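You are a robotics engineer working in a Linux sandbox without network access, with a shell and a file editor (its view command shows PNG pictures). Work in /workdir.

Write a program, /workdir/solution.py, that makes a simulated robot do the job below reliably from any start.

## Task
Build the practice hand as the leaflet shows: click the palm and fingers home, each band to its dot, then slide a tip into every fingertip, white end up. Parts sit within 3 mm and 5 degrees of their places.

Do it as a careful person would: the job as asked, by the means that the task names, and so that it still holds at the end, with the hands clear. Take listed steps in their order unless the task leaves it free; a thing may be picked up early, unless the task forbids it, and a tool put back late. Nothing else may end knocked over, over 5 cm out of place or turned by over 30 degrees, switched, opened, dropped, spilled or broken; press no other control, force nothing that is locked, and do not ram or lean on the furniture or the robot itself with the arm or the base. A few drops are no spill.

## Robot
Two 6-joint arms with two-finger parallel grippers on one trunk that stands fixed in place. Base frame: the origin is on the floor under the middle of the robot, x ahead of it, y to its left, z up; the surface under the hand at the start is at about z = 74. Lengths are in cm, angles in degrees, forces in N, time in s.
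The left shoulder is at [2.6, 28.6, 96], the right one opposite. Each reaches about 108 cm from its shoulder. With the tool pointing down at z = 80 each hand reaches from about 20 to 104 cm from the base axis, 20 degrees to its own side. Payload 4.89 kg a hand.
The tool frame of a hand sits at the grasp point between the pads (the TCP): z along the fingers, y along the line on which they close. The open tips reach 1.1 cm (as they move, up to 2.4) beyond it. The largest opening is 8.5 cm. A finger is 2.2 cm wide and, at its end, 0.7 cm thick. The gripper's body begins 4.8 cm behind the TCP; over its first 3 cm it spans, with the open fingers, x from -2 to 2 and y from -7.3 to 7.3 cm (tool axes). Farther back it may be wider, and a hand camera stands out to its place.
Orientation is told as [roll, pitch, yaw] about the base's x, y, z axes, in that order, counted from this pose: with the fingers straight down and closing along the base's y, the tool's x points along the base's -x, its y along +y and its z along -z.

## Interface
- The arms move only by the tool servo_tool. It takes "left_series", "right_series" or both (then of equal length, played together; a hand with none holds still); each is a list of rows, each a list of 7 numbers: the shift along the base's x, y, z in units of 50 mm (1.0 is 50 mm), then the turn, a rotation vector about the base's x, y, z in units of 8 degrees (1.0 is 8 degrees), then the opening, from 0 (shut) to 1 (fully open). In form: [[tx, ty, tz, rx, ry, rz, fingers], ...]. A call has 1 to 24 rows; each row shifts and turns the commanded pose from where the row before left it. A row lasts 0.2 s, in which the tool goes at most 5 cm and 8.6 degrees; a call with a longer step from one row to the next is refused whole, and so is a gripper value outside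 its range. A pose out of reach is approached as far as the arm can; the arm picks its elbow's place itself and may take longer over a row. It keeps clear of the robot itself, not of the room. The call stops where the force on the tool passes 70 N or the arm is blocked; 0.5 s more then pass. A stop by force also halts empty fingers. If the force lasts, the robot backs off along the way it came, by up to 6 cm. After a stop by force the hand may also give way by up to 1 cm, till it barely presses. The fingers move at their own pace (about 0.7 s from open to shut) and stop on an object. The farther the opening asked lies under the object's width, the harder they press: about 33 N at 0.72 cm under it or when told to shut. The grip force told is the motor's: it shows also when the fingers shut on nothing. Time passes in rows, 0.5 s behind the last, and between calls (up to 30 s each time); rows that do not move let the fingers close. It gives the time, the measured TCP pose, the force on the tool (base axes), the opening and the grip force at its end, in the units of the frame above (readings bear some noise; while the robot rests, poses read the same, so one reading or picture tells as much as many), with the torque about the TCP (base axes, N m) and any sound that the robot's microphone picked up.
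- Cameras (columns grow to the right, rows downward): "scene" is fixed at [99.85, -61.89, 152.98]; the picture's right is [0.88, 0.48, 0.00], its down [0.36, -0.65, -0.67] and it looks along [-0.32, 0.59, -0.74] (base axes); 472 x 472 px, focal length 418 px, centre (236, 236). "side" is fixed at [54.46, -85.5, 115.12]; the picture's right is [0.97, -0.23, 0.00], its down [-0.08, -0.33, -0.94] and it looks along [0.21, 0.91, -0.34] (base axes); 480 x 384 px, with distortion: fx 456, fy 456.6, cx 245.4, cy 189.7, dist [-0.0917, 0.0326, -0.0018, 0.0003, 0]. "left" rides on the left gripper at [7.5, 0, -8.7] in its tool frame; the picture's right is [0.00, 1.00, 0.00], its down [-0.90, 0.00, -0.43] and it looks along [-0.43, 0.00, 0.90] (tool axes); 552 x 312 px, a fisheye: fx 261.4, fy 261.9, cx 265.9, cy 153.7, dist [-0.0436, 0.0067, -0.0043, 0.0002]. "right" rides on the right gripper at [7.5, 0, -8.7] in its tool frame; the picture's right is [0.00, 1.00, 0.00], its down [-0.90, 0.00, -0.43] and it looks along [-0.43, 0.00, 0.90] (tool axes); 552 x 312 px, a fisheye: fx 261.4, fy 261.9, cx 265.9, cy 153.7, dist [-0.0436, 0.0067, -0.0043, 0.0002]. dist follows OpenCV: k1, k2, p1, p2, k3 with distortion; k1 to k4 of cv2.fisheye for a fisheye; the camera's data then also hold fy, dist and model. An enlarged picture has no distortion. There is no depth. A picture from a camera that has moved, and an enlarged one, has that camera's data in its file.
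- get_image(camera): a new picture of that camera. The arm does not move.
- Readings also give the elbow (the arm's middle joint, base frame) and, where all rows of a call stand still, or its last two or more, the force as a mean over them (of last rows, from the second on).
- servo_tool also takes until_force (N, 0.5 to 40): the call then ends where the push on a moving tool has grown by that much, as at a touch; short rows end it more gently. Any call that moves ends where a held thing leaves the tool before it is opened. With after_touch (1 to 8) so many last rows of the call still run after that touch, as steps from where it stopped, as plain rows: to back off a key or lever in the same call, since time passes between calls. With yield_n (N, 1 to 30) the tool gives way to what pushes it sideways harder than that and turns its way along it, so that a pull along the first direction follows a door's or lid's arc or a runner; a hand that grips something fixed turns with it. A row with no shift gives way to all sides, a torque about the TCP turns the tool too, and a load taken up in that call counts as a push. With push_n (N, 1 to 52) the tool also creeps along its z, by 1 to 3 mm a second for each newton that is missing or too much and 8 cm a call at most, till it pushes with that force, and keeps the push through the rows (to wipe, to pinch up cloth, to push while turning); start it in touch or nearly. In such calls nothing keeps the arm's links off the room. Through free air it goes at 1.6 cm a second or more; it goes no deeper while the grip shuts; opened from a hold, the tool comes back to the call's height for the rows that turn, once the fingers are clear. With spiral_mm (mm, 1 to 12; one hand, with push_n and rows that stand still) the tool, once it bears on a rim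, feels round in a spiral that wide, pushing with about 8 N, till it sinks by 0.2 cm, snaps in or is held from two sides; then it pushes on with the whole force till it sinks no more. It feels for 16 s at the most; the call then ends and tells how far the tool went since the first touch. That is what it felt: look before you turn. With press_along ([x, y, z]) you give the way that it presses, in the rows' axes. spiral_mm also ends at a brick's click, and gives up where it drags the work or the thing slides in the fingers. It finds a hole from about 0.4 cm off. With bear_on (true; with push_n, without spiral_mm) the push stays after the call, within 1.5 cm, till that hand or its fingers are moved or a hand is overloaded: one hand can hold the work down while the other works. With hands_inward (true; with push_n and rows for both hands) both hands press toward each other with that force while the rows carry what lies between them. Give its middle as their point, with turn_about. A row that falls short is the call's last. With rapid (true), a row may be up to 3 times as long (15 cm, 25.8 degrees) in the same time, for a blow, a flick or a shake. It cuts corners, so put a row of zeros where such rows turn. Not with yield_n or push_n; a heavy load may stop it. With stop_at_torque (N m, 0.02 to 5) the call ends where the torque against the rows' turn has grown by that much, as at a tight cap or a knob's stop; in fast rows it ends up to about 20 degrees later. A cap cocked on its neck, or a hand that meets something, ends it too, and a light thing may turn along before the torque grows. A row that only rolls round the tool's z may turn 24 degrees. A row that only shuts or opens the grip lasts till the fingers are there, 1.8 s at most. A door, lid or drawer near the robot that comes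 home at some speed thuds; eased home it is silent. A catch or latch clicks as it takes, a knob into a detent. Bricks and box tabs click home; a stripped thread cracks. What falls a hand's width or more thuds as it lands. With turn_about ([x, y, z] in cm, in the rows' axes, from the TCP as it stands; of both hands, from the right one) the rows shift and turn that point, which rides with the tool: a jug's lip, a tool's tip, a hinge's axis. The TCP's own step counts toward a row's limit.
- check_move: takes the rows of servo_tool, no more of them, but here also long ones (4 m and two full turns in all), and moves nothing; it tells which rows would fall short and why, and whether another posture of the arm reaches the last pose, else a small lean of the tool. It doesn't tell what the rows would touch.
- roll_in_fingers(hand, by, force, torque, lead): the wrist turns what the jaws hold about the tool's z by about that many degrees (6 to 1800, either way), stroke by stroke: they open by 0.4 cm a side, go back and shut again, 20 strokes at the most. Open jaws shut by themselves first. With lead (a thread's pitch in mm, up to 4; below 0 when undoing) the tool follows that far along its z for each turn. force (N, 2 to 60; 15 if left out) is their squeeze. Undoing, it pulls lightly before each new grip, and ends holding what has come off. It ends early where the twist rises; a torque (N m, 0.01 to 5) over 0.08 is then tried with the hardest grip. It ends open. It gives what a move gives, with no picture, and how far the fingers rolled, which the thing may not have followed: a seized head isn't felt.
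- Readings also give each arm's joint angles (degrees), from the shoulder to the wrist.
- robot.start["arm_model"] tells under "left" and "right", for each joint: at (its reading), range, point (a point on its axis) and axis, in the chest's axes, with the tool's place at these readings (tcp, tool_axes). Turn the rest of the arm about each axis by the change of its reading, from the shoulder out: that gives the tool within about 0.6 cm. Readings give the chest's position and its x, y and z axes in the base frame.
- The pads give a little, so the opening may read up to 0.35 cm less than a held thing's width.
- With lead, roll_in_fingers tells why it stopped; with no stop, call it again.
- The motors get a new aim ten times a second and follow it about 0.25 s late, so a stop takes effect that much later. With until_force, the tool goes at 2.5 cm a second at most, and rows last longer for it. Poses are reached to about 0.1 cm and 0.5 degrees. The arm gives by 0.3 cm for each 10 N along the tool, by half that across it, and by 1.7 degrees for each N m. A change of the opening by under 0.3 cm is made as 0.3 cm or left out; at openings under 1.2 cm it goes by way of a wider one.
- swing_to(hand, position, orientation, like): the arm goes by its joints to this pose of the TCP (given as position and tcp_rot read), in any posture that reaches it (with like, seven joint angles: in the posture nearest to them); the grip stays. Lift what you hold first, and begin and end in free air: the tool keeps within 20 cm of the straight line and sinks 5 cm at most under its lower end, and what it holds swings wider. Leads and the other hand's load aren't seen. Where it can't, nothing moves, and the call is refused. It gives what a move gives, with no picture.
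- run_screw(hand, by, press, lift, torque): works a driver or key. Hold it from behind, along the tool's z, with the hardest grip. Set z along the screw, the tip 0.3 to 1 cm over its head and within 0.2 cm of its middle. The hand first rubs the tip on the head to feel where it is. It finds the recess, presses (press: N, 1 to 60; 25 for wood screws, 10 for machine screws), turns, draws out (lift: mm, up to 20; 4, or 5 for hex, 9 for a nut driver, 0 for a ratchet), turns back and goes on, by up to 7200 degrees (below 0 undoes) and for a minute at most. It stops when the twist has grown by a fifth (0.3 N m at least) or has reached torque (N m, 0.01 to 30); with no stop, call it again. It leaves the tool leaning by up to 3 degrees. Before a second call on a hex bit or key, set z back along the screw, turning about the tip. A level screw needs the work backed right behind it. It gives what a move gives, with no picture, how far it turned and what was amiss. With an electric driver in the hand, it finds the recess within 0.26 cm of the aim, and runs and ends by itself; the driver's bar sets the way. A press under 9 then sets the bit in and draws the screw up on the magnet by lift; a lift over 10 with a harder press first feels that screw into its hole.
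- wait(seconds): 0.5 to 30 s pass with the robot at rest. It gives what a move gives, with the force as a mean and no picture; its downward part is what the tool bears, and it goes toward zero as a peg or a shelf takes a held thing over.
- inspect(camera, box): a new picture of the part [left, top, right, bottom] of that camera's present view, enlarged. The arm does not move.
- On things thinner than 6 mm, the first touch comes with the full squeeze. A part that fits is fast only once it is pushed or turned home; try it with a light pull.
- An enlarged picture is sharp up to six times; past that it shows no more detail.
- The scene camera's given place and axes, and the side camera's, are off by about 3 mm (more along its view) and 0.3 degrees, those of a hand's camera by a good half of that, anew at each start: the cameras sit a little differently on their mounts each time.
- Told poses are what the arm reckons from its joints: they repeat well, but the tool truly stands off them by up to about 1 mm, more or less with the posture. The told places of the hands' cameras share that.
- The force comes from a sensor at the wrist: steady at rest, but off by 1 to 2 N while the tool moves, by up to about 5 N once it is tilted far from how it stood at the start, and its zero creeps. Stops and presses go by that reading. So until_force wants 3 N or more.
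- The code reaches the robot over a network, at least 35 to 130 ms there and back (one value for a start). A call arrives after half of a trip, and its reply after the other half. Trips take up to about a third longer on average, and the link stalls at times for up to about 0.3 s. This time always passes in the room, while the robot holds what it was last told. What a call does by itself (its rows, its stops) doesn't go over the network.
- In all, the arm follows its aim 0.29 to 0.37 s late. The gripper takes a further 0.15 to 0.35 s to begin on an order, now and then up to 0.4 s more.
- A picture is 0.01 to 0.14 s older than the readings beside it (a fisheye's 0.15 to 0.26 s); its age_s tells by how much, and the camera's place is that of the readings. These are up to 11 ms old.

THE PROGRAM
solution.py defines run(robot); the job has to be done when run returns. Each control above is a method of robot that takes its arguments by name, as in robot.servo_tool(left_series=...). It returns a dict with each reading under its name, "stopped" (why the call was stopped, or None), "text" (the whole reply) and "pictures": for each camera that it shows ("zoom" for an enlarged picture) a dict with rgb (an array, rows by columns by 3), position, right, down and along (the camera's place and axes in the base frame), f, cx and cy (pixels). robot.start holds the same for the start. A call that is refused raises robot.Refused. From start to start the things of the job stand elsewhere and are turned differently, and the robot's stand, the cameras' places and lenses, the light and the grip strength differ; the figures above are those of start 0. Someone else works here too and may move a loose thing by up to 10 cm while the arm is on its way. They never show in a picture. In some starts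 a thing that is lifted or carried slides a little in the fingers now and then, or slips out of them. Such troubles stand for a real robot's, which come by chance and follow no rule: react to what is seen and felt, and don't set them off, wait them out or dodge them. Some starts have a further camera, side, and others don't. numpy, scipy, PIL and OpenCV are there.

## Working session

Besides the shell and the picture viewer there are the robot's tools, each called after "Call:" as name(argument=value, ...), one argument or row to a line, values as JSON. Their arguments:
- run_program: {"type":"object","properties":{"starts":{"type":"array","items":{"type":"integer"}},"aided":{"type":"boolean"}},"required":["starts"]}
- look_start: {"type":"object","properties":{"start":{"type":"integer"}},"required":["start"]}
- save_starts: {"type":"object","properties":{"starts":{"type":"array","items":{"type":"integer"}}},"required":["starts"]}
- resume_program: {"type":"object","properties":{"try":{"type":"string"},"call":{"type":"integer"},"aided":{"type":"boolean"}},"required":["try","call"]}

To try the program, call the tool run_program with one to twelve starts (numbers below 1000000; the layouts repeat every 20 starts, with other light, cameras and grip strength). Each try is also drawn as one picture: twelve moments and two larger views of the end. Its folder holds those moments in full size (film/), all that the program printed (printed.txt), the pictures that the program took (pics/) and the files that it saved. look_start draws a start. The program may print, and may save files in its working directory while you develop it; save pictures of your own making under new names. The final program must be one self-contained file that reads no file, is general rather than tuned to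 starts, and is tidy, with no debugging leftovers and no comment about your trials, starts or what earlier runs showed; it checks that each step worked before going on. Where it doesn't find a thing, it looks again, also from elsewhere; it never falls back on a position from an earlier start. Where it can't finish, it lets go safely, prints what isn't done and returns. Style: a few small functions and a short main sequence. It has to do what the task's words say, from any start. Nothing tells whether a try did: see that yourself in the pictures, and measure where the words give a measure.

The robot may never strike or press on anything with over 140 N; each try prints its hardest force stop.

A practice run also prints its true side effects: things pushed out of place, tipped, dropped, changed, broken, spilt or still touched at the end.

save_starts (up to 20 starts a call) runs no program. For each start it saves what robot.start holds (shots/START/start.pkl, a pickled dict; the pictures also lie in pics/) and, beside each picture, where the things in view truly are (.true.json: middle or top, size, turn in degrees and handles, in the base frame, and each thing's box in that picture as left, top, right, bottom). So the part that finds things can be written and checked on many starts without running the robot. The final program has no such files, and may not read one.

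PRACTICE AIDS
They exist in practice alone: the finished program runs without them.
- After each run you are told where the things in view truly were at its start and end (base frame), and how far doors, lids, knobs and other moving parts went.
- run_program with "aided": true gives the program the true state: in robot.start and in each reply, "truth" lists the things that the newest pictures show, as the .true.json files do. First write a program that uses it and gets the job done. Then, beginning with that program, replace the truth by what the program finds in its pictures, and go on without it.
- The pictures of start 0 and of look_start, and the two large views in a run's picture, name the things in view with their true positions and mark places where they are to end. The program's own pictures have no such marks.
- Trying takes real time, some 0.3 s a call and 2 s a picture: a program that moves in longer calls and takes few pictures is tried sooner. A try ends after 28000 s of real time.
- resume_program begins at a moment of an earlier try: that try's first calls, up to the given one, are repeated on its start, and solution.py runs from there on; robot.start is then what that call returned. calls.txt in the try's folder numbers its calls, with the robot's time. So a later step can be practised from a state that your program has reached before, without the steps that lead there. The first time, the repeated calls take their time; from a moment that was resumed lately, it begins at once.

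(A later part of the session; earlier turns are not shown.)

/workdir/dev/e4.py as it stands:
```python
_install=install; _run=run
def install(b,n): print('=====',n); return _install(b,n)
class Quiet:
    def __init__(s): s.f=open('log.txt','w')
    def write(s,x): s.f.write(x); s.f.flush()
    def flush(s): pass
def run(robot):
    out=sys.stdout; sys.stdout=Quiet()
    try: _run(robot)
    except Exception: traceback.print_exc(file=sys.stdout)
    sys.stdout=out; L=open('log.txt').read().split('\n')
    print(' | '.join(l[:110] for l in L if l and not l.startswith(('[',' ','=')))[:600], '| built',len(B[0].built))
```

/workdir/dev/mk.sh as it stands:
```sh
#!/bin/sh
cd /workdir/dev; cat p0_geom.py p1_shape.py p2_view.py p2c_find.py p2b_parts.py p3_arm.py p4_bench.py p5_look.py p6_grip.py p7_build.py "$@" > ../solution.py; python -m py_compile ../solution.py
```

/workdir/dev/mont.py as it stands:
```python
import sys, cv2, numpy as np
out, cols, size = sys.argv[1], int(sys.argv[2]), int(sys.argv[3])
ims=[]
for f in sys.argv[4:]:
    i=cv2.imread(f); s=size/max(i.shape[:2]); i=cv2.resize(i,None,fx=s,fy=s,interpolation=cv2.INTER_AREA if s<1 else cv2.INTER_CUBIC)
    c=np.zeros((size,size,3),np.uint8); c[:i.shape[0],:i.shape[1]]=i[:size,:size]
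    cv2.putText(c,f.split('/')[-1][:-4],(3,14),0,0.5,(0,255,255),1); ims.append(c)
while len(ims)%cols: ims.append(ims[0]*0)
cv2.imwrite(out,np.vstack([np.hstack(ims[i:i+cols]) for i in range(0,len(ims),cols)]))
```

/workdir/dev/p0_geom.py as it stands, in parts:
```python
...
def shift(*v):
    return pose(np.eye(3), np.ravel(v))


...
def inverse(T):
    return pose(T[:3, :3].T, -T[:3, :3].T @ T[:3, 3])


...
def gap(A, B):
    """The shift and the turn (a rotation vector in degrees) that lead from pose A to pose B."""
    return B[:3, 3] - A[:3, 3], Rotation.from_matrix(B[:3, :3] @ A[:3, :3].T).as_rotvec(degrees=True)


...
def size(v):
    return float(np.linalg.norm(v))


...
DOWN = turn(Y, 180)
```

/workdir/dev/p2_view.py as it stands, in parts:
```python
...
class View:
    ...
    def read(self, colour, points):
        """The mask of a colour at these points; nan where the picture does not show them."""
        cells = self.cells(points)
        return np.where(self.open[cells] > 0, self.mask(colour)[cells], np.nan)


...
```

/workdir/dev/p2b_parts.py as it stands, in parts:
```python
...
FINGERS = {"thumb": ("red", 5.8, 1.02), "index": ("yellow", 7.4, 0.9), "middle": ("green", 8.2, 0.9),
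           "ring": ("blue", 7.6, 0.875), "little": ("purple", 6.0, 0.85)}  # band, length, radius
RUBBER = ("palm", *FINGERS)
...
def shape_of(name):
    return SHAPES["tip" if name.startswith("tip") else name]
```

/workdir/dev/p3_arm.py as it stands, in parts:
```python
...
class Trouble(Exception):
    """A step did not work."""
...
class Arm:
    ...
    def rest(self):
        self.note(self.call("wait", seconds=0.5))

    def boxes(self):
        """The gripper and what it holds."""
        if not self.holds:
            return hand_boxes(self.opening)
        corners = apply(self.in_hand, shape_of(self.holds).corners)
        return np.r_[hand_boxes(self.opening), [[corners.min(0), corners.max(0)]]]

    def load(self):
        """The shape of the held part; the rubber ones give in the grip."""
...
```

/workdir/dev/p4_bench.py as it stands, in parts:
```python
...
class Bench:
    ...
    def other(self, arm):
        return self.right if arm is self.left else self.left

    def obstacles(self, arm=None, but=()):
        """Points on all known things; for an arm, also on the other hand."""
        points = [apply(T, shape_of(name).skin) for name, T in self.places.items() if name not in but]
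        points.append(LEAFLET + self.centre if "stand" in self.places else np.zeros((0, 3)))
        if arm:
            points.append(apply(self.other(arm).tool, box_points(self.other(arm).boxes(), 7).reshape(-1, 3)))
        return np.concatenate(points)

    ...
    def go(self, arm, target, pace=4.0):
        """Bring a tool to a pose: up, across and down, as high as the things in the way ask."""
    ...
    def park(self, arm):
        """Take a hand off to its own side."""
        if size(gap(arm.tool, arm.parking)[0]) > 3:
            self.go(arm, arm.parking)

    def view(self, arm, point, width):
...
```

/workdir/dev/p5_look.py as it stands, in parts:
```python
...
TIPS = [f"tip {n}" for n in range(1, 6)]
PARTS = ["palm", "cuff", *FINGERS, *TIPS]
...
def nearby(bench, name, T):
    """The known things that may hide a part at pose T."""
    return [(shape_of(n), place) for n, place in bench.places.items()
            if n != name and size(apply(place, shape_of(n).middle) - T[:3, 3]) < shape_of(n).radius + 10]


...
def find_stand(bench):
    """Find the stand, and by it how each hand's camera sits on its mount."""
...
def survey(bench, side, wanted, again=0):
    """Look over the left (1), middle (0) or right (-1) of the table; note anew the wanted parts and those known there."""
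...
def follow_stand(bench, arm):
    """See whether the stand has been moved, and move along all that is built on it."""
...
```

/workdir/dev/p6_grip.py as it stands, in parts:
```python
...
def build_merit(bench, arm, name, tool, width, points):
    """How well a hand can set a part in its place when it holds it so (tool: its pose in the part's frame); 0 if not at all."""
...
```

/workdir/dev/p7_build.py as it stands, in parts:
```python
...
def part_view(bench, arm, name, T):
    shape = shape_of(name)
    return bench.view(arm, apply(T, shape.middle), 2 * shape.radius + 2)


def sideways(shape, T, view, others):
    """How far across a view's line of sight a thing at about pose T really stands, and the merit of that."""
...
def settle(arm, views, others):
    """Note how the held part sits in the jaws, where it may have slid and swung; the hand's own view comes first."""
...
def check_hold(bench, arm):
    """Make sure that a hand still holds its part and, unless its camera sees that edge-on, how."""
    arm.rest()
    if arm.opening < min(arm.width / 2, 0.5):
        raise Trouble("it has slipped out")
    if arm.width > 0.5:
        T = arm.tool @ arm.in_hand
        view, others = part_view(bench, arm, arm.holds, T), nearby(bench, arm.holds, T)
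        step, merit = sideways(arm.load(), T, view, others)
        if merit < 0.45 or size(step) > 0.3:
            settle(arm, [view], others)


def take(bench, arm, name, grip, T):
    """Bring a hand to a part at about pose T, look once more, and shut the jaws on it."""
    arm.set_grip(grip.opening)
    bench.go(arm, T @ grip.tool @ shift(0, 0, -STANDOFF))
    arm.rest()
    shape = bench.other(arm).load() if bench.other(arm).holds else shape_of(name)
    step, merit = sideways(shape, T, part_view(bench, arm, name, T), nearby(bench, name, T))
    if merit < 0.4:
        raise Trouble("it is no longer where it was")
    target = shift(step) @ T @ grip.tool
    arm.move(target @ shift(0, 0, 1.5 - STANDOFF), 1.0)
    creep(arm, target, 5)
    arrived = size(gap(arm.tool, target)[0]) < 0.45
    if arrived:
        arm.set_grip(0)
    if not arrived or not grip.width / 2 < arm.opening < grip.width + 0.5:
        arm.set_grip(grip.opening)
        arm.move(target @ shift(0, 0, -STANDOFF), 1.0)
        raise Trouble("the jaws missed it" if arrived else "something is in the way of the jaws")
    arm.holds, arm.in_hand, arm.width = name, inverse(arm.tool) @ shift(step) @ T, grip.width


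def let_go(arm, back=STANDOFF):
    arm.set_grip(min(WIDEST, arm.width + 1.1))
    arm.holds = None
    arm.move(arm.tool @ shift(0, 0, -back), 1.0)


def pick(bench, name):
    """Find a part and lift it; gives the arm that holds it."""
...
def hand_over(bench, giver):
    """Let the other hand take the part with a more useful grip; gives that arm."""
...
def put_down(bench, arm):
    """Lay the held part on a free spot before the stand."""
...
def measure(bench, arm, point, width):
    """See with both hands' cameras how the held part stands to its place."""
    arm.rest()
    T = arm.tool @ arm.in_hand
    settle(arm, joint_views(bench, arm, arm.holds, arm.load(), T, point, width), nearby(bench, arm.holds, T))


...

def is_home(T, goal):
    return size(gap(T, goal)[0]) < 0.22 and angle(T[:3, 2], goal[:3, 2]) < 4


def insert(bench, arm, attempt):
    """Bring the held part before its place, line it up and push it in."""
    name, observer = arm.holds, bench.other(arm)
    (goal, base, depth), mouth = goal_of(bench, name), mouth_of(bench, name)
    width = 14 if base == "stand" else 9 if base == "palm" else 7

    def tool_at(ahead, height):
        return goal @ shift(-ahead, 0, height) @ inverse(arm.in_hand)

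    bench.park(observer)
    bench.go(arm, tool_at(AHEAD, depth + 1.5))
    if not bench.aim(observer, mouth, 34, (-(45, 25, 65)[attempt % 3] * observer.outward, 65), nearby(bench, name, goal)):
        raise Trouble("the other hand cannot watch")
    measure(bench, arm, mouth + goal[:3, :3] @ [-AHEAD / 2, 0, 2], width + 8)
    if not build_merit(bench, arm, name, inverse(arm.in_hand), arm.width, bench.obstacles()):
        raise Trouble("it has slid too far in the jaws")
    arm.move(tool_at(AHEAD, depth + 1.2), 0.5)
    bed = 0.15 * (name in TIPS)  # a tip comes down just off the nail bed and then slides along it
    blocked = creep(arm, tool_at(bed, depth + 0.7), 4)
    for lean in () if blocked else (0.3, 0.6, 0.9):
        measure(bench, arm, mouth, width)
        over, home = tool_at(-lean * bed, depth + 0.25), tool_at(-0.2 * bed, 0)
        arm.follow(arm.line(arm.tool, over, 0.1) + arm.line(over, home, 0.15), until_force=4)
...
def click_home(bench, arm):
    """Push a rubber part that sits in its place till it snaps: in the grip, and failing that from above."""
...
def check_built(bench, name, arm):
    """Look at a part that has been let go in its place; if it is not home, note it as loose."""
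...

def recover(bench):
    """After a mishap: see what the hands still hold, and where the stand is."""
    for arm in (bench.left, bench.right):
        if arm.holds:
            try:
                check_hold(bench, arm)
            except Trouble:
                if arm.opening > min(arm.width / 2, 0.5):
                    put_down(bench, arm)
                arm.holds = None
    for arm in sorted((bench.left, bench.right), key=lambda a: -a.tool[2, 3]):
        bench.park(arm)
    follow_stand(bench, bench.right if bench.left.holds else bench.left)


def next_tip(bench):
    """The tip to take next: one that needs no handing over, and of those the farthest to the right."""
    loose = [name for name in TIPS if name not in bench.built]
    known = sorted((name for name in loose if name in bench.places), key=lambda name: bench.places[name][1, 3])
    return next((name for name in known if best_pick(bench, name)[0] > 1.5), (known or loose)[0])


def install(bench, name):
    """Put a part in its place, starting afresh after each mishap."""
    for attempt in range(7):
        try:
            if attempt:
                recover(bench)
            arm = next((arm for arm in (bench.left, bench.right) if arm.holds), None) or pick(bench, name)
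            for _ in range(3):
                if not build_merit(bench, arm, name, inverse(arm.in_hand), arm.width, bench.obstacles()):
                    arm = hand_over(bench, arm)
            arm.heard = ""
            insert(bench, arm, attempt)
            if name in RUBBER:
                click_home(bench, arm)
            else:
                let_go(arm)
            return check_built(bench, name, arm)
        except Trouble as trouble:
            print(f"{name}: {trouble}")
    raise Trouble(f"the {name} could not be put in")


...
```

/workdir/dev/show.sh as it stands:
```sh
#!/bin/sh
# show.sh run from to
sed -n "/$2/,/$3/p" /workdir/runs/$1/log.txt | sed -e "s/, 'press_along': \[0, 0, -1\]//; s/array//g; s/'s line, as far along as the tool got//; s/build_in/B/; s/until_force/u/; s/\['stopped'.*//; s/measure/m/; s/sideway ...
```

View /workdir/v/a.png

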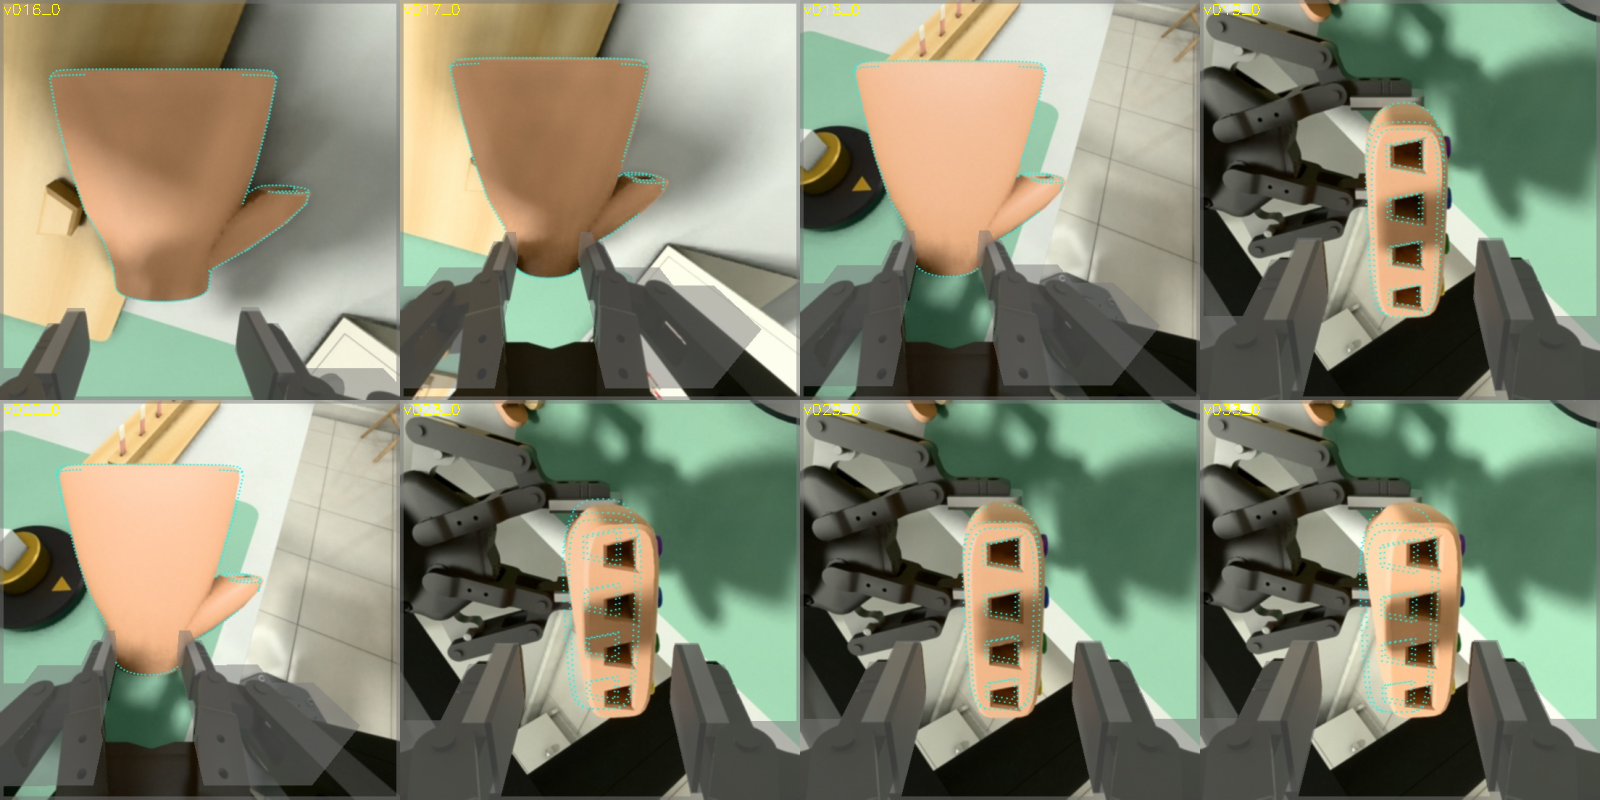

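```bash
cd /workdir/dev; python - <<'EOF'
s=open('p7_build.py').read()
s=s.replace("if merit < 0.45 or size(step) > 0.3:","if merit < 0.35 or size(step) > 0.4:")
s=s.replace('''    shape = bench.other(arm).load() if bench.other(arm).holds else shape_of(name)
    step, merit = sideways(shape, T, part_view(bench, arm, name, T), nearby(bench, name, T))
''','''    giver, shape, view = bench.other(arm), shape_of(name), part_view(bench, arm, name, T)
    if giver.holds:
        settle(giver, [part_view(bench, giver, name, T), view], nearby(bench, name, T))
        shape, T = giver.load(), giver.tool @ giver.in_hand
    step, merit = sideways(shape, T, view, nearby(bench, name, T))
''')
a=s.index('def recover'); b=s.index('def next_tip')
s=s[:a]+'''def recover(bench, regrip):
    """After a mishap: see what the hands still hold and where the stand is. With regrip, a held part is put down."""
    for arm in (bench.left, bench.right):
        if arm.holds:
            arm.rest()
            if arm.is_empty():
                arm.holds = None
            elif regrip:
                put_down(bench, arm)
    free, busy = (bench.right, bench.left) if bench.left.holds else (bench.left, bench.right)
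    bench.park(free)
    bench.park(busy)
    follow_stand(bench, free)


'''+s[b:]
s=s.replace("if arm.opening < min(arm.width / 2, 0.5):","if arm.is_empty():")
a=s.index('def install')
s=s[:a]+'''def fetch(bench, name):
    """Get a part into a hand that can build it in; gives that arm."""
    arm = next((arm for arm in (bench.left, bench.right) if arm.holds), None) or pick(bench, name)
    for _ in range(4):
        if can_build(bench, arm):
            return arm
        arm = hand_over(bench, arm)
    raise Trouble("no hand gets a good grip on it")


def install(bench, name):
    """Put a part in its place, starting afresh after each mishap."""
    for attempt in range(9):
        try:
            if attempt:
                recover(bench, regrip=attempt % 3 == 0 and name not in TIPS)
            arm = fetch(bench, name)
            insert(bench, arm, attempt)
            if name in RUBBER:
                click_home(bench, arm)
            else:
                let_go(arm)
            return check_built(bench, name, arm)
        except Trouble as trouble:
            print(f"{name}: {trouble}")
    raise Trouble(f"the {name} could not be put in")


def stand_clear(bench):
    """Let go of what a hand may still hold, and take both hands away."""
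    for arm in sorted((bench.left, bench.right), key=lambda arm: bool(arm.holds)):
        try:
            if arm.holds:
                put_down(bench, arm)
            bench.park(arm)
        except Trouble as trouble:
            print(trouble)


def run(robot):
    bench = Bench(robot)
    try:
        find_stand(bench)
        survey(bench, 1, ["palm", "cuff", *FINGERS])
        survey(bench, -1, TIPS)
        for name in ("cuff", "palm", *FINGERS):
            install(bench, name)
        for _ in TIPS:
            install(bench, next_tip(bench))
    except Trouble as trouble:
        print(f"{trouble}; not done:", ", ".join(name for name in PARTS if name not in bench.built))
    stand_clear(bench)
'''
s=s.replace('''def is_home(''','''def can_build(bench, arm):
    return build_merit(bench, arm, arm.holds, inverse(arm.in_hand), arm.width, bench.obstacles()) > 0


def is_home(''')
s=s.replace("if not build_merit(bench, arm, name, inverse(arm.in_hand), arm.width, bench.obstacles()):","if not can_build(bench, arm):")
s=s.replace("    name, observer = arm.holds, bench.other(arm)\n","    name, observer, arm.heard = arm.holds, bench.other(arm), \"\"\n")
s=s.replace('''    """See with both hands' cameras how the held part stands to its place."""
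    arm.rest()
''','''    """See with both hands' cameras how the held part stands to its place."""
    arm.rest()
    if arm.is_empty():
        raise Trouble("it has slipped out")
''')
open('p7_build.py','w').write(s)
s=open('p3_arm.py').read()
s=s.replace('''    def boxes(self):''','''    def is_empty(self):
        return self.opening < min(self.width / 2, 0.5)

    def boxes(self):''')
open('p3_arm.py','w').write(s)
s=open('p4_bench.py').read()
s=s.replace('''        """Take a hand off to its own side."""
        if size(gap(arm.tool, arm.parking)[0]) > 3:
            self.go(arm, arm.parking)
''','''        """Take a hand off to its own side; with a part in it, it stays over the table."""
        place = shift(self.centre + [-8, 20 * arm.outward, 24]) @ DOWN if arm.holds else arm.parking
        if size(gap(arm.tool, place)[0]) > 3:
            self.go(arm, place)
''')
open('p4_bench.py','w').write(s)
EOF
sed -i 's/sed -n "\/$2\/,\/$3\/p"/sed -n "\\#$2#,\\#$3#p"/' show.sh; ./show.sh 017_start5 "===== tip" "===== tip" | head -20; ./mk.sh dbg.py e4.py
```

```text
===== tip 2
[107] pick/examine merit 0.75 moved [-0.08  0.03  0.07] [ 0.11  0.62 -0.07] []
[108] pick/take/sw merit 0.72 moved [-0.02  0.01  0.01] []
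  t751 pick/take/creep left 12 {'u': 5} went [ 0.2  -1.21 -3.36] at [ 77.17 -23.09  79.94] F [-1.6  0.8  1. ] open 1.35 0.1 
  t752 pick/take left 2 {} went [ 0.02  0.01 -0.03] at [ 77.19 -23.08  79.91] F [-1.2  0.9  0.8] open 0.21 26.4 
[109] insert/m/sw merit 0.92 moved [-0.01 -0.02 -0.02] [0.21]
[110] insert/m/sw merit 0.90 moved [ 0.09  0.04 -0.03] [0.21]
[111] insert/m/settle merit 0.87 moved [-0.   -0.02 -0.03] [ 0.34  0.   -0.  ] [0.21]
[112] insert/m/settle merit 0.87 moved [0.   0.06 0.05] [-2.66 -0.    0.  ] [0.21]
  t772 insert/creep left 20 {'u': 4} went [ 5.77  0.08 -0.43] at [77.76 15.67 93.  ] F [-1.9  0.6  0.2] open 0.21 26.3 
[113] insert/m/sw merit 0.84 moved [-0.02 -0.03 -0.02] [0.21]
[114] insert/m/sw merit 0.86 moved [ 0.14  0.09 -0.06] [0.21]
[115] insert/m/settle merit 0.86 moved [-0.   -0.02 -0.01] [-0.19 -0.    0.  ] [0.21]
[116] insert/m/settle merit 0.86 moved [0.   0.05 0.07] [-3.2   0.    0.01] [0.21]
  t777 insert left 15 {'u': 4} went [ 0.31 -0.02 -1.53] at [78.06 15.65 91.49] F [-1.6  0.3  0.8] open 0.21 26.0 
  t780 insert/push left 8 {'push_n': 5} went [ 0.01  0.01 -0.05] at [78.07 15.66 91.44] F [-2.5  0.5  6.4] open 0.21 26.3 
[117] check_built/sw merit 0.79 moved [ 0.01 -0.04 -0.03] []
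[118] check_built/sw merit 0.88 moved [ 0.06  0.01 -0.01] []
[119] check_built merit 0.60 moved [ 0.02  0.05 -0.01] [1.13 0.74 0.14] []
===== tip 5
```

Call:
run_program(
  starts=[30,21,26,29,32,38],
)

```text
start 30: the program ran to its end; ended at 1200 s after 629 calls; force stops 0; side effects: none; picture: runs/018_start30/film.png
truly, at the start (base frame, cm): hand stand middle [73.3, -1.0, 77.1], turned -90.0 degrees; gold wrist cuff middle [77.8, 44.7, 75.1], turned 158.0 degrees; long french tip middle [72.1, -20.8, 77.0], turned -95.0 degrees; long french tip middle [71.6, -25.8, 77.0], turned -95.0 degrees; long french tip middle [71.3, -30.7, 77.0], turned -95.0 degrees; long french tip middle [70.9, -35.7, 77.0], turned -95.0 degrees; long french tip middle [70.3, -40.7, 77.0], turned -95.0 degrees; practice palm middle [80.0, 27.7, 76.5], turned -158.0 degrees; practice thumb middle [59.9, 18.6, 75.8], turned -169.0 degrees; index finger middle [63.8, 18.2, 79.4], turned -90.0 degrees; middle finger middle [63.8, 23.2, 79.8], turned -90.0 degrees; ring finger middle [63.8, 38.2, 79.5], turned -90.0 degrees; little finger middle [63.8, 28.2, 78.7], turned -90.0 degrees; left practice hand parts board middle [69.3, 28.2, 75.3], turned -90.0 degrees; right practice hand parts board middle [71.3, -30.7, 75.1], turned -95.0 degrees; practice hand leaflet middle [105.4, 3.3, 87.3], turned -85.0 degrees
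truly, at the end (base frame, cm): hand stand middle [73.3, -1.0, 77.1], turned -90.0 degrees; gold wrist cuff middle [73.3, -1.0, 76.7], turned -90.0 degrees; long french tip middle [73.0, 0.1, 95.5], turned -90.0 degrees; long french tip middle [73.0, -2.1, 94.9], turned -91.0 degrees; long french tip middle [73.0, 2.3, 94.7], turned -90.0 degrees; long french tip middle [73.0, -4.3, 93.3], turned -90.0 degrees; long french tip middle [73.1, 4.8, 88.5], turned -90.0 degrees; practice palm middle [73.3, 0.3, 82.7], turned -90.0 degrees; practice thumb middle [73.3, 4.8, 85.2], turned -90.0 degrees; index finger middle [73.3, 2.3, 90.6], turned -90.0 degrees; middle finger middle [73.3, 0.1, 91.0], turned -91.0 degrees; ring finger middle [73.3, -2.1, 90.7], turned -91.0 degrees; little finger middle [73.3, -4.3, 89.9], turned -90.0 degrees; left practice hand parts board middle [69.4, 28.2, 75.3], turned -90.0 degrees; right practice hand parts board middle [71.1, -30.7, 75.1], turned -95.0 degrees
cuff: it is no longer where it was | built 12

start 21: the program ran to its end; ended at 1126 s after 582 calls; force stops 0; side effects: none; picture: runs/018_start21/film.png
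truly, at the start (base frame, cm): hand stand middle [73.3, 9.0, 77.1], turned -90.0 degrees; gold wrist cuff middle [81.3, 33.6, 75.5], turned -116.0 degrees; long french tip middle [72.4, -10.8, 77.0], turned -86.0 degrees; long french tip middle [72.7, -15.8, 77.0], turned -86.0 degrees; long french tip middle [73.2, -20.8, 77.0], turned -86.0 degrees; long french tip middle [73.5, -25.8, 77.0], turned -86.0 degrees; long french tip middle [73.7, -30.8, 77.0], turned -86.0 degrees; practice palm middle [79.9, 48.1, 76.3], turned 44.0 degrees; practice thumb middle [61.3, 54.3, 75.0], turned 157.0 degrees; index finger middle [63.8, 28.2, 79.4], turned -90.0 degrees; middle finger middle [63.8, 33.2, 79.8], turned -90.0 degrees; ring finger middle [63.8, 48.2, 79.5], turned -90.0 degrees; little finger middle [63.8, 38.2, 78.7], turned -90.0 degrees; right practice hand parts board middle [73.1, -20.8, 75.1], turned -86.0 degrees; left practice hand parts board middle [69.3, 38.2, 75.3], turned -90.0 degrees
truly, at the end (base frame, cm): hand stand middle [73.3, 9.0, 77.1], turned -90.0 degrees; gold wrist cuff middle [73.3, 9.0, 76.7], turned -90.0 degrees; long french tip middle [72.4, -10.8, 77.0], turned -86.0 degrees; long french tip middle [72.7, -15.8, 77.0], turned -86.0 degrees; long french tip middle [73.2, -20.8, 77.0], turned -86.0 degrees; long french tip middle [73.5, -25.8, 77.0], turned -86.0 degrees; long french tip middle [73.0, 14.8, 88.5], turned -90.0 degrees; practice palm middle [73.3, 10.3, 82.7], turned -90.0 degrees; practice thumb middle [73.3, 14.8, 85.2], turned -91.0 degrees; index finger middle [73.3, 12.3, 90.6], turned -90.0 degrees; middle finger middle [73.3, 10.1, 91.0], turned -90.0 degrees; ring finger middle [73.3, 7.9, 90.7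], turned -91.0 degrees; little finger middle [73.3, 5.7, 89.9], turned -90.0 degrees; left practice hand parts board middle [69.3, 38.2, 75.3], turned -90.0 degrees; practice hand leaflet middle [109.9, 4.5, 87.3], turned -75.0 degrees; right practice hand parts board middle [73.1, -20.8, 75.1], turned -86.0 degrees
cuff: it does not go in | palm: it does not sit in the jaws as it should | palm: it does not sit in the jaws as it should | palm: it does not sit in the jaws as it should | palm: the right hand did not get to its place (stopped in row 7 (right hand): the held thing left the tool; th | tip 5: the right hand has no free way | tip 5: the right hand has no free way | tip 5: the right hand has no free way | tip 5: the right hand has no free way | tip 5: the right hand has no free way | tip 5: the right hand has no free way | tip 5: the right hand has no free way | tip 5: the right hand has no free  | built 8

start 26: the program ran to its end; ended at 1041 s after 543 calls; force stops 0; side effects: none; picture: runs/018_start26/film.png
truly, at the start (base frame, cm): hand stand middle [68.3, -1.0, 77.1], turned -90.0 degrees; gold wrist cuff middle [69.6, 40.3, 75.9], turned 39.0 degrees; long french tip middle [56.5, -18.3, 77.0], turned -81.0 degrees; long french tip middle [57.3, -23.3, 77.0], turned -81.0 degrees; long french tip middle [58.2, -28.2, 77.0], turned -81.0 degrees; long french tip middle [58.9, -33.1, 77.0], turned -81.0 degrees; long french tip middle [59.6, -38.1, 77.0], turned -81.0 degrees; practice palm middle [74.1, 23.1, 76.5], turned 39.0 degrees; practice thumb middle [52.6, 36.2, 75.0], turned -122.0 degrees; index finger middle [58.7, 18.8, 79.4], turned -92.0 degrees; middle finger middle [58.9, 23.8, 79.8], turned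 -92.0 degrees; ring finger middle [59.4, 38.8, 79.5], turned -92.0 degrees; little finger middle [59.1, 28.8, 78.7], turned -92.0 degrees; left practice hand parts board middle [64.6, 28.6, 75.3], turned -92.0 degrees; right practice hand parts board middle [58.1, -28.2, 75.1], turned -81.0 degrees; practice hand leaflet middle [101.6, 6.4, 87.3], turned -105.0 degrees
truly, at the end (base frame, cm): hand stand middle [68.3, -1.0, 77.1], turned -90.0 degrees; gold wrist cuff middle [68.3, -1.0, 76.7], turned -90.0 degrees; long french tip middle [68.0, 0.1, 95.5], turned -89.0 degrees; long french tip middle [68.0, -2.1, 94.9], turned -89.0 degrees; long french tip middle [68.0, 2.3, 94.7], turned -89.0 degrees; long french tip middle [68.0, -4.3, 93.3], turned -90.0 degrees; long french tip middle [68.0, 4.8, 88.5], turned -90.0 degrees; practice palm middle [68.3, 0.3, 82.7], turned -90.0 degrees; practice thumb middle [68.3, 4.8, 85.2], turned -90.0 degrees; index finger middle [68.3, 2.3, 90.6], turned -90.0 degrees; middle finger middle [68.3, 0.1, 91.0], turned -90.0 degrees; ring finger middle [68.3, -2.1, 90.7], turned -90.0 degrees; little finger middle [68.3, -4.3, 89.9], turned -90.0 degrees; right practice hand parts board middle [57.9, -28.2, 75.1], turned -81.0 degrees; left practice hand parts board middle [64.4, 28.7, 75.3], turned -92.0 degrees
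 | built 12

start 29: the program ran to its end; ended at 628 s after 303 calls; force stops 0; side effects: none; picture: runs/018_start29/film.png
truly, at the start (base frame, cm): hand stand middle [73.3, 4.0, 77.1], turned -90.0 degrees; gold wrist cuff middle [77.9, 33.9, 75.9], turned 36.0 degrees; long french tip middle [68.5, -16.2, 77.0], turned -91.0 degrees; long french tip middle [68.4, -21.2, 77.0], turned -91.0 degrees; long french tip middle [68.5, -26.2, 77.0], turned -91.0 degrees; long french tip middle [68.4, -31.2, 77.0], turned -91.0 degrees; long french tip middle [68.2, -36.2, 77.0], turned -91.0 degrees; practice palm middle [75.4, 23.7, 76.5], turned 16.0 degrees; practice thumb middle [59.8, 37.4, 75.8], turned 97.0 degrees; index finger middle [63.5, 23.2, 79.4], turned -87.0 degrees; middle finger middle [63.3, 28.1, 79.8], turned -87.0 degrees; ring finger middle [62.7, 43.1, 79.5], turned -87.0 degrees; little finger middle [63.1, 33.1, 78.7], turned -87.0 degrees; right practice hand parts board middle [68.4, -26.2, 75.1], turned -91.0 degrees; left practice hand parts board middle [68.6, 33.4, 75.3], turned -87.0 degrees
truly, at the end (base frame, cm): hand stand middle [73.3, 4.0, 77.1], turned -90.0 degrees; gold wrist cuff middle [73.3, 4.0, 76.7], turned -90.0 degrees; long french tip middle [68.5, -16.2, 77.0], turned -91.0 degrees; long french tip middle [68.4, -21.2, 77.0], turned -91.0 degrees; long french tip middle [68.5, -26.2, 77.0], turned -91.0 degrees; long french tip middle [68.4, -31.2, 77.0], turned -91.0 degrees; long french tip middle [68.2, -36.2, 77.0], turned -91.0 degrees; practice palm middle [73.3, 5.3, 82.7], turned -90.0 degrees; practice thumb middle [60.2, 37.4, 75.8], turned 9.0 degrees; index finger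 middle [63.7, 23.2, 79.4], turned -87.0 degrees; middle finger middle [63.4, 28.2, 79.8], turned -87.0 degrees; ring finger middle [62.8, 43.1, 79.5], turned -87.0 degrees; little finger middle [63.2, 33.2, 78.7], turned -87.0 degrees; left practice hand parts board middle [68.7, 33.4, 75.3], turned -87.0 degrees; right practice hand parts board middle [68.4, -26.2, 75.1], turned -91.0 degrees
thumb: no grip fits on it | thumb: no grip fits on it | thumb: no grip fits on it | thumb: no grip fits on it | thumb: no grip fits on it | thumb: no grip fits on it | thumb: no grip fits on it | thumb: no grip fits on it | thumb: no grip fits on it | the thumb could not be put in; not done: thumb, index, middle, ring, little, tip 1, tip 2, tip 3, tip 4, tip 5 | built 2

start 32: the program ran to its end; ended at 876 s after 445 calls; force stops 0; side effects: none; picture: runs/018_start32/film.png
truly, at the start (base frame, cm): hand stand middle [63.3, 14.0, 77.1], turned -90.0 degrees; gold wrist cuff middle [68.4, 52.3, 75.9], turned 83.0 degrees; long french tip middle [50.8, -3.6, 77.0], turned -75.0 degrees; long french tip middle [52.1, -8.4, 77.0], turned -75.0 degrees; long french tip middle [53.5, -13.2, 77.0], turned -75.0 degrees; long french tip middle [54.8, -18.1, 77.0], turned -75.0 degrees; long french tip middle [55.9, -23.0, 77.0], turned -75.0 degrees; practice palm middle [69.9, 44.4, 76.3], turned 19.0 degrees; practice thumb middle [45.8, 43.8, 75.0], turned 154.0 degrees; index finger middle [54.7, 33.6, 79.4], turned -84.0 degrees; middle finger middle [54.2, 38.6, 79.8], turned -84.0 degrees; ring finger middle [52.7, 53.5, 79.5], turned -84.0 degrees; little finger middle [53.7, 43.5, 78.7], turned -84.0 degrees; right practice hand parts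 board middle [53.4, -13.3, 75.1], turned -75.0 degrees; left practice hand parts board middle [59.2, 44.1, 75.3], turned -84.0 degrees; practice hand leaflet middle [97.9, 25.3, 87.3], turned -78.0 degrees
truly, at the end (base frame, cm): hand stand middle [63.3, 14.0, 77.1], turned -90.0 degrees; gold wrist cuff middle [63.3, 14.0, 76.7], turned -90.0 degrees; long french tip middle [50.9, -3.6, 77.0], turned -75.0 degrees; long french tip middle [52.1, -8.4, 77.0], turned -75.0 degrees; long french tip middle [53.5, -13.2, 77.0], turned -75.0 degrees; long french tip middle [54.8, -18.1, 77.0], turned -75.0 degrees; long french tip middle [63.0, 19.8, 88.5], turned -90.0 degrees; practice palm middle [63.3, 15.3, 82.7], turned -90.0 degrees; practice thumb middle [63.3, 19.8, 85.2], turned -92.0 degrees; index finger middle [63.3, 17.3, 90.6], turned -89.0 degrees; middle finger middle [63.3, 15.1, 91.0], turned -90.0 degrees; ring finger middle [63.3, 12.9, 90.7], turned -90.0 degrees; little finger middle [63.3, 10.7, 89.9], turned -89.0 degrees; left practice hand parts board middle [59.2, 44.1, 75.3], turned -84.0 degrees; practice hand leaflet middle [97.9, 25.3, 87.3], turned -78.0 degrees; right practice hand parts board middle [53.4, -13.3, 75.1], turned -75.0 degrees
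thumb: it does not go in | tip 5: the right hand has no free way | tip 5: the right hand has no free way | tip 5: the right hand has no free way | tip 5: the right hand has no free way | tip 5: the right hand has no free way | tip 5: the right hand has no free way | tip 5: the right hand has no free way | tip 5: the right hand has no free way | tip 5: the right hand has no free way | the tip 5 could not be put in; not done: tip 1, tip 2, tip 3, tip 5 | the right hand has no free way | built 8

start 38: the program ran to its end; ended at 1268 s after 672 calls; force stops 0; side effects: none; picture: runs/018_start38/film.png
truly, at the start (base frame, cm): hand stand middle [73.3, -1.0, 77.1], turned -90.0 degrees; gold wrist cuff middle [80.0, 38.6, 75.9], turned 110.0 degrees; long french tip middle [69.1, -20.3, 77.0], turned -85.0 degrees; long french tip middle [69.5, -25.3, 77.0], turned -85.0 degrees; long french tip middle [70.0, -30.3, 77.0], turned -85.0 degrees; long french tip middle [70.4, -35.3, 77.0], turned -85.0 degrees; long french tip middle [70.7, -40.3, 77.0], turned -85.0 degrees; practice palm middle [81.9, 24.0, 76.3], turned -100.0 degrees; practice thumb middle [61.0, 40.0, 75.8], turned 38.0 degrees; index finger middle [65.4, 17.8, 79.4], turned -88.0 degrees; middle finger middle [65.2, 22.8, 79.8], turned -88.0 degrees; ring finger middle [64.8, 37.8, 79.5], turned -88.0 degrees; little finger middle [65.1, 27.8, 78.7], turned -88.0 degrees; right practice hand parts board middle [70.0, -30.3, 75.1], turned -85.0 degrees; left practice hand parts board middle [70.6, 27.9, 75.3], turned -88.0 degrees
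truly, at the end (base frame, cm): hand stand middle [73.3, -1.0, 77.1], turned -90.0 degrees; gold wrist cuff middle [73.3, -1.0, 76.7], turned -90.0 degrees; long french tip middle [72.9, -4.2, 93.3], turned -89.0 degrees; long french tip middle [73.0, 0.1, 95.5], turned -90.0 degrees; long french tip middle [73.0, 2.4, 94.7], turned -90.0 degrees; long french tip middle [73.0, -2.0, 94.9], turned -90.0 degrees; long french tip middle [73.1, 4.9, 88.5], turned -90.0 degrees; practice palm middle [73.3, 0.3, 82.7], turned -91.0 degrees; practice thumb middle [73.4, 4.8, 85.2], turned -90.0 degrees; index finger middle [73.3, 2.3, 90.6], turned -91.0 degrees; middle finger middle [73.3, 0.1, 91.0], turned -90.0 degrees; ring finger middle [73.3, -2.1, 90.7], turned -90.0 degrees; little finger middle [73.3, -4.3, 89.9], turned -90.0 degrees; right practice hand parts board middle [69.2, -30.3, 75.1], turned -86.0 degrees; left practice hand parts board middle [70.6, 27.9, 75.3], turned -88.0 degrees
thumb: it is no longer where it was | thumb: it is no longer where it was | thumb: the left hand did not get to its place (stopped in row 14 (left hand): the held thing left the tool; th | built 12
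```

```bash
cd /workdir/dev; ./show.sh 018_start21 "===== cuff" "===== thumb" | cut -c1-150 | head -75
```

```text
===== cuff
[1] pick/examine merit 0.88 moved [ 0.01 -0.04  0.04] [ 1.4  -0.94  3.2 ] []
[2] pick/take/sw merit 0.84 moved [ 0.   -0.02  0.  ] []
  t140 pick/take/creep left 12 {'u': 5} went [-0.7   0.06 -3.44] at [81.62 33.61 77.37] F [ 0.3 -0.7  1.8] open 6.05 0.1 
  t142 pick/take left 2 {} went [-0.03 -0.02 -0.01] at [81.59 33.59 77.36] F [ 1.9 -0.1  4.1] open 4.54 40.8 
[3] pick/check_hold/sw merit 0.90 moved [-0.01  0.   -0.02] [4.54]
[4] insert/m/sw merit 0.75 moved [ 0.02  0.04 -0.04] [4.54]
[5] insert/m/sw merit 0.86 moved [-0.03  0.01 -0.05] [4.54]
[6] insert/m/settle merit 0.88 moved [-0.04  0.   -0.03] [0.09 0.16 0.2 ] [4.54]
[7] insert/m/settle merit 0.88 moved [-0.04 -0.12  0.09] [0.09 0.16 0.21] [4.54]
  t164 insert/creep left 21 {'u': 4} went [ 6.09  0.02 -0.43] at [73.3   9.02 83.88] F [-0.4  0.2  0. ] open 4.54 40.9 
[8] insert/m/sw merit 0.82 moved [ 0.01 -0.01  0.  ] [4.54]
[9] insert/m/sw merit 0.84 moved [-0.03 -0.01 -0.05] [4.54]
[10] insert/m/settle merit 0.80 moved [-0.02 -0.02  0.02] [ 0.03  0.11 -0.15] [4.54]
[11] insert/m/settle merit 0.80 moved [-0.02 -0.02  0.02] [ 0.03  0.11 -0.15] [4.54]
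  t169 insert left 38 {'u': 4} went [ 0.01 -0.09 -1.04] at [73.32  8.94 82.83] F [ 0.5 -0.6 -0.2] open 4.54 40.3 stopped in row 12 (left hand): FORCE
  t171 insert/push left 8 {'push_n': 5} went [ 0.    0.02 -1.53] at [73.32  8.96 81.3 ] F [ 0.3 -0.2  0.2] open 4.54 41.1 
  t174 insert left 1 {} went [-0.01  0.   -0.01] at [73.29  8.96 83.8 ] F [ 0.2  0.5 -0.2] open 4.54 40.4 
[12] insert/m/sw merit 0.82 moved [ 0.01  0.   -0.02] [4.54]
[13] insert/m/sw merit 0.84 moved [-0.03 -0.01 -0.05] [4.54]
[14] insert/m/settle merit 0.82 moved [ 0.01  0.01 -0.  ] [ 0.02 -0.06 -0.08] [4.54]
[15] insert/m/settle merit 0.82 moved [ 0.01  0.01 -0.  ] [ 0.02 -0.06 -0.08] [4.54]
  t180 insert left 38 {'u': 4} went [ 0.04  0.02 -0.99] at [73.33  8.98 82.81] F [-0.5 -0.2  0.7] open 4.54 40.9 stopped in row 12 (left hand): FORCE
  t182 insert/push left 8 {'push_n': 5} went [-0.02  0.02 -1.21] at [73.31  9.   81.6 ] F [0.3 0.2 0. ] open 4.54 40.5 
  t185 insert left 1 {} went [0.01 0.   0.  ] at [73.29  9.   83.83] F [ 0.7  0.4 -0.5] open 4.54 40.4 
[16] insert/m/sw merit 0.83 moved [0.01 0.02 0.02] [4.54]
[17] insert/m/sw merit 0.82 moved [-0.03 -0.01 -0.05] [4.54]
[18] insert/m/settle merit 0.82 moved [ 0.01 -0.01  0.  ] [-0.01 -0.01 -0.02] [4.54]
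[19] insert/m/settle merit 0.82 moved [ 0.01 -0.01  0.  ] [-0.01 -0.01 -0.02] [4.54]
  t190 insert left 38 {'u': 4} went [ 0.01  0.01 -1.02] at [73.3   9.01 82.81] F [0.1 0.  0. ] open 4.54 40.7 stopped in row 11 (left hand): FORCE
  t193 insert/push left 8 {'push_n': 5} went [ 0.01 -0.01 -1.33] at [73.31  9.   81.48] F [-0.1  0.1  0.6] open 4.54 40.1 
  t196 insert left 1 {} went [ 0.   -0.01  0.  ] at [73.28  9.04 83.78] F [ 0.3 -0.2 -0.4] open 4.54 40.7 
cuff: it does not go in
[20] recover/follow_stand merit 0.79 moved [-0.02  0.02 -0.02] [-0.   0.   0.1] [4.54]
[21] insert/m/sw merit 0.75 moved [ 0.02  0.05 -0.05] [4.54]
[22] insert/m/sw merit 0.84 moved [ 0.    0.   -0.02] [4.54]
[23] insert/m/settle merit 0.88 moved [-0.03  0.06 -0.05] [0.26 0.3  0.61] [4.54]
[24] insert/m/settle merit 0.88 moved [-0.03 -0.06  0.07] [0.27 0.3  0.65] [4.54]
  t239 insert/creep left 21 {'u': 4} went [ 6.09  0.05 -0.66] at [73.38  8.96 83.75] F [ 0.6  0.3 -0.2] open 4.54 40.2 
[25] insert/m/sw merit 0.81 moved [ 0.03 -0.   -0.  ] [4.54]
[26] insert/m/sw merit 0.87 moved [-0.01 -0.01 -0.02] [4.54]
[27] insert/m/settle merit 0.81 moved [ 0.   -0.05  0.02] [-0.23 -0.29 -0.76] [4.54]
[28] insert/m/settle merit 0.81 moved [ 0.   -0.05  0.02] [-0.24 -0.3  -0.76] [4.54]
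  t251 insert left 38 {'u': 4} went [-0.1   0.05 -5.19] at [73.29  9.   78.58] F [0.6 0.1 2.7] open 4.54 40.8 
  t253 insert/push left 8 {'push_n': 5} went [ 0.    0.   -0.01] at [73.29  9.   78.57] F [0.4 0.1 3.4] open 4.54 40.6 
[29] check_built/sw merit 0.80 moved [ 0.02 -0.02  0.02] []
[30] check_built/sw merit 0.88 moved [-0.01 -0.01 -0.02] []
[31] check_built merit 0.82 moved [ 0.01 -0.01  0.04] [-0.05 -0.15  0.06] []
===== palm
[32] pick/examine merit 0.78 moved [ 0.   -0.01  0.02] [ 0.18 -0.11 -0.12] []
[33] pick/take/sw merit 0.80 moved [-0.03  0.02  0.04] []
  t302 pick/take/creep left 12 {'u': 5} went [-0.52  0.5  -3.28] at [77.72 52.33 78.16] F [1.4 0.3 1.6] open 6.48 0.0 
  t305 pick/take left 2 {} went [0.05 0.02 0.03] at [77.77 52.35 78.19] F [0.7 0.  4. ] open 4.28 33.6 
[34] pick/check_hold/sw merit 0.58 moved [ 0.07  0.01 -0.13] [4.28]
[35] hand_over/check_hold/sw merit 0.27 moved [ 0.11 -0.1   0.2 ] [4.28]
[36] hand_over/check_hold/settle merit 0.20 moved [ 0.05  0.12 -0.03] [ 2.36 -1.13  0.19] [4.28]
[37] hand_over/check_hold/settle merit 0.38 moved [ 0.05  0.08 -0.14] [ 1.37 -0.64 -0.15] [4.28]
palm: it does not sit in the jaws as it should
[38] recover/follow_stand merit 0.78 moved [-0.    0.01 -0.02] [-0.    0.   -0.05] [4.28]
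[39] hand_over/check_hold/sw merit 0.29 moved [0.07 0.01 0.17] [4.28]
[40] hand_over/check_hold/settle merit 0.34 moved [ 0.09 -0.13  0.13] [ 0.67  0.6  -0.21] [4.28]
[41] hand_over/check_hold/settle merit 0.31 moved [ 0.12 -0.03  0.09] [-0.34 -0.93  1.1 ] [4.28]
palm: it does not sit in the jaws as it should
[42] recover/follow_stand merit 0.78 moved [ 0.01  0.01 -0.01] [-0.    0.    0.03] [4.28]
[43] hand_over/check_hold/sw merit 0.27 moved [0.05 0.07 0.12] [4.28]
[44] hand_over/check_hold/settle merit 0.30 moved [ 0.03 -0.02  0.06] [ 0.76 -0.24 -0.59] [4.28]
[45] hand_over/check_hold/settle merit 0.34 moved [ 0.03  0.02 -0.05] [ 0.77 -0.26 -0.3 ] [4.28]
palm: it does not sit in the jaws as it should
  t372 recover/put_down/creep left 23 {'u': 4} went [ 0.06  0.09 -0.16] at [60.29  9.05 80.67] F [ 1.3  0.1 -1.4] open 4.28 33.9 stopped in row 3 (lef
[46] recover/follow_stand merit 0.71 moved [ 0.04 -0.06  0.  ] [ 0.    0.   -0.13] []
[47] pick/examine merit 0.89 moved [ 0.02 -0.   -0.01] [ 0.01  0.11 -0.01] []
[48] pick/take/sw merit 0.89 moved [0.03 0.08 0.06] []
  t453 pick/take/creep left 12 {'u': 5} went [-0.02  0.17 -3.48] at [60.33 10.34 76.9 ] F [1.4 0.2 0.3] open 6.41 0.1 
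  t455 pick/take left 2 {} went [0.02 0.06 0.06] at [60.35 10.4  76.96] F [1.4 0.7 3. ] open 4.25 34.8 
[49] pick/check_hold/sw merit 0.54 moved [ 0.02  0.   -0.03] [4.25]
```

```bash
cd /workdir/dev; ./show.sh 018_start21 "^.49" "===== thumb" | cut -c1-150 | head -30; R=../runs/018_start21; python mont.py /workdir/v/a.png 4 400 $R/v033_0.jpg $R/v034_0.jpg $R/v037_0.jpg $R/v045_0.jpg $R/v048_0.jpg $R/v049_0.jpg $R/v050_0.jpg $R/v053_0.jpg
```

```text
[49] pick/check_hold/sw merit 0.54 moved [ 0.02  0.   -0.03] [4.25]
[50] hand_over/check_hold/sw merit 0.59 moved [ 0.02 -0.1  -0.03] [4.25]
[51] hand_over/take/settle merit 0.72 moved [ 0.05 -0.1   0.02] [-0.48  0.37  0.42] [4.25]
[52] hand_over/take/settle merit 0.72 moved [ 0.05 -0.1   0.02] [-0.48  0.37  0.42] [4.25]
[53] hand_over/take/sw merit 0.77 moved [ 0.02 -0.03  0.04] [4.25]
  t481 hand_over/take/creep right 12 {'u': 5} went [-0.06  2.5  -2.36] at [59.24  0.97 85.88] F [-0.4  1.8 -3.1] open 4.64 0.0 
  t483 hand_over/take right 2 {} went [0.07 0.   0.07] at [59.31  0.97 85.95] F [-0.4  0.9 -0.7] open 3.1 40.5 
[54] hand_over/check_hold/sw merit 0.75 moved [-0.08  0.17 -0.05] [2.52]
  t494 insert right 18 {} went [3.09 3.1  1.85] at [62.4   4.1  87.66] F [-0.5  0.7 -1.7] open 0.0 30.1 stopped in row 7 (right hand): the held thing 
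palm: the right hand did not get to its place (stopped in row 7 (right hand): the held thing left the tool; the commanded pose is now the md one)
[55] recover/follow_stand merit 0.69 moved [ 0.01 -0.01  0.01] [ 0.    0.   -0.17] []
[56] pick/examine merit 0.66 moved [ 0.02 -0.01 -0.06] [-0.1  -0.2  -0.08] []
[57] pick/take/sw merit 0.73 moved [-0.01  0.02 -0.01] []
  t579 pick/take/creep right 12 {'u': 5} went [ 0.05  0.03 -3.43] at [60.43  7.78 82.78] F [-0.2 -0.2  0.1] open 4.61 0.0 
  t580 pick/take right 2 {} went [0.   0.   0.07] at [60.43  7.78 82.85] F [-0.1  0.   2.2] open 2.52 40.8 
[58] pick/check_hold/sw merit 0.67 moved [ 0.01  0.   -0.05] [2.52]
[59] insert/m/sw merit 0.75 moved [-0.06  0.05  0.07] [2.52]
[60] insert/m/sw merit 0.79 moved [ 0.04  0.02 -0.  ] [2.52]
[61] insert/m/settle merit 0.74 moved [ 0.08 -0.05 -0.01] [-0.08  0.1  -0.  ] [2.52]
[62] insert/m/settle merit 0.74 moved [ 0.08 -0.05 -0.01] [-0.09  0.09 -0.  ] [2.52]
  t602 insert/creep right 21 {'u': 4} went [ 6.12  0.01 -0.42] at [73.36  9.27 89.74] F [-0.7 -0.3 -1.9] open 3.1 40.3 
[63] insert/m/sw merit 0.85 moved [-0.05  0.05  0.04] [3.1]
[64] insert/m/sw merit 0.82 moved [0.01 0.03 0.02] [3.1]
[65] insert/m/settle merit 0.75 moved [ 0.02 -0.01 -0.02] [-0.02  0.07 -0.13] [3.1]
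[66] insert/m/settle merit 0.75 moved [ 0.02 -0.01 -0.02] [-0.02  0.07 -0.13] [3.1]
  t610 insert right 24 {'u': 4} went [-0.05 -0.05 -2.99] at [73.3   9.24 86.77] F [-0.4 -0.1 -0.1] open 3.1 40.8 stopped in row 24 (right hand): FORCE
  t613 insert/push right 8 {'push_n': 10} went [ 0.01  0.01 -0.01] at [73.31  9.25 86.76] F [-1.7 -0.9  8.7] open 3.1 40.3 
  t615 click_home/push right 8 {'push_n': 24} went [ 0.    0.03 -0.02] at [73.31  9.28 86.74] F [-4.3 -2.6 22.6] open 3.1 40.4 
  t617 click_home/push right 8 {'push_n': 30} went [-0.05  0.02 -0.11] at [73.26  9.3  86.63] F [-5.1 -3.1 28.2] open 3.1 40.8 heard: snap
[67] check_built/sw merit 0.86 moved [-0.05  0.05  0.05] []
```

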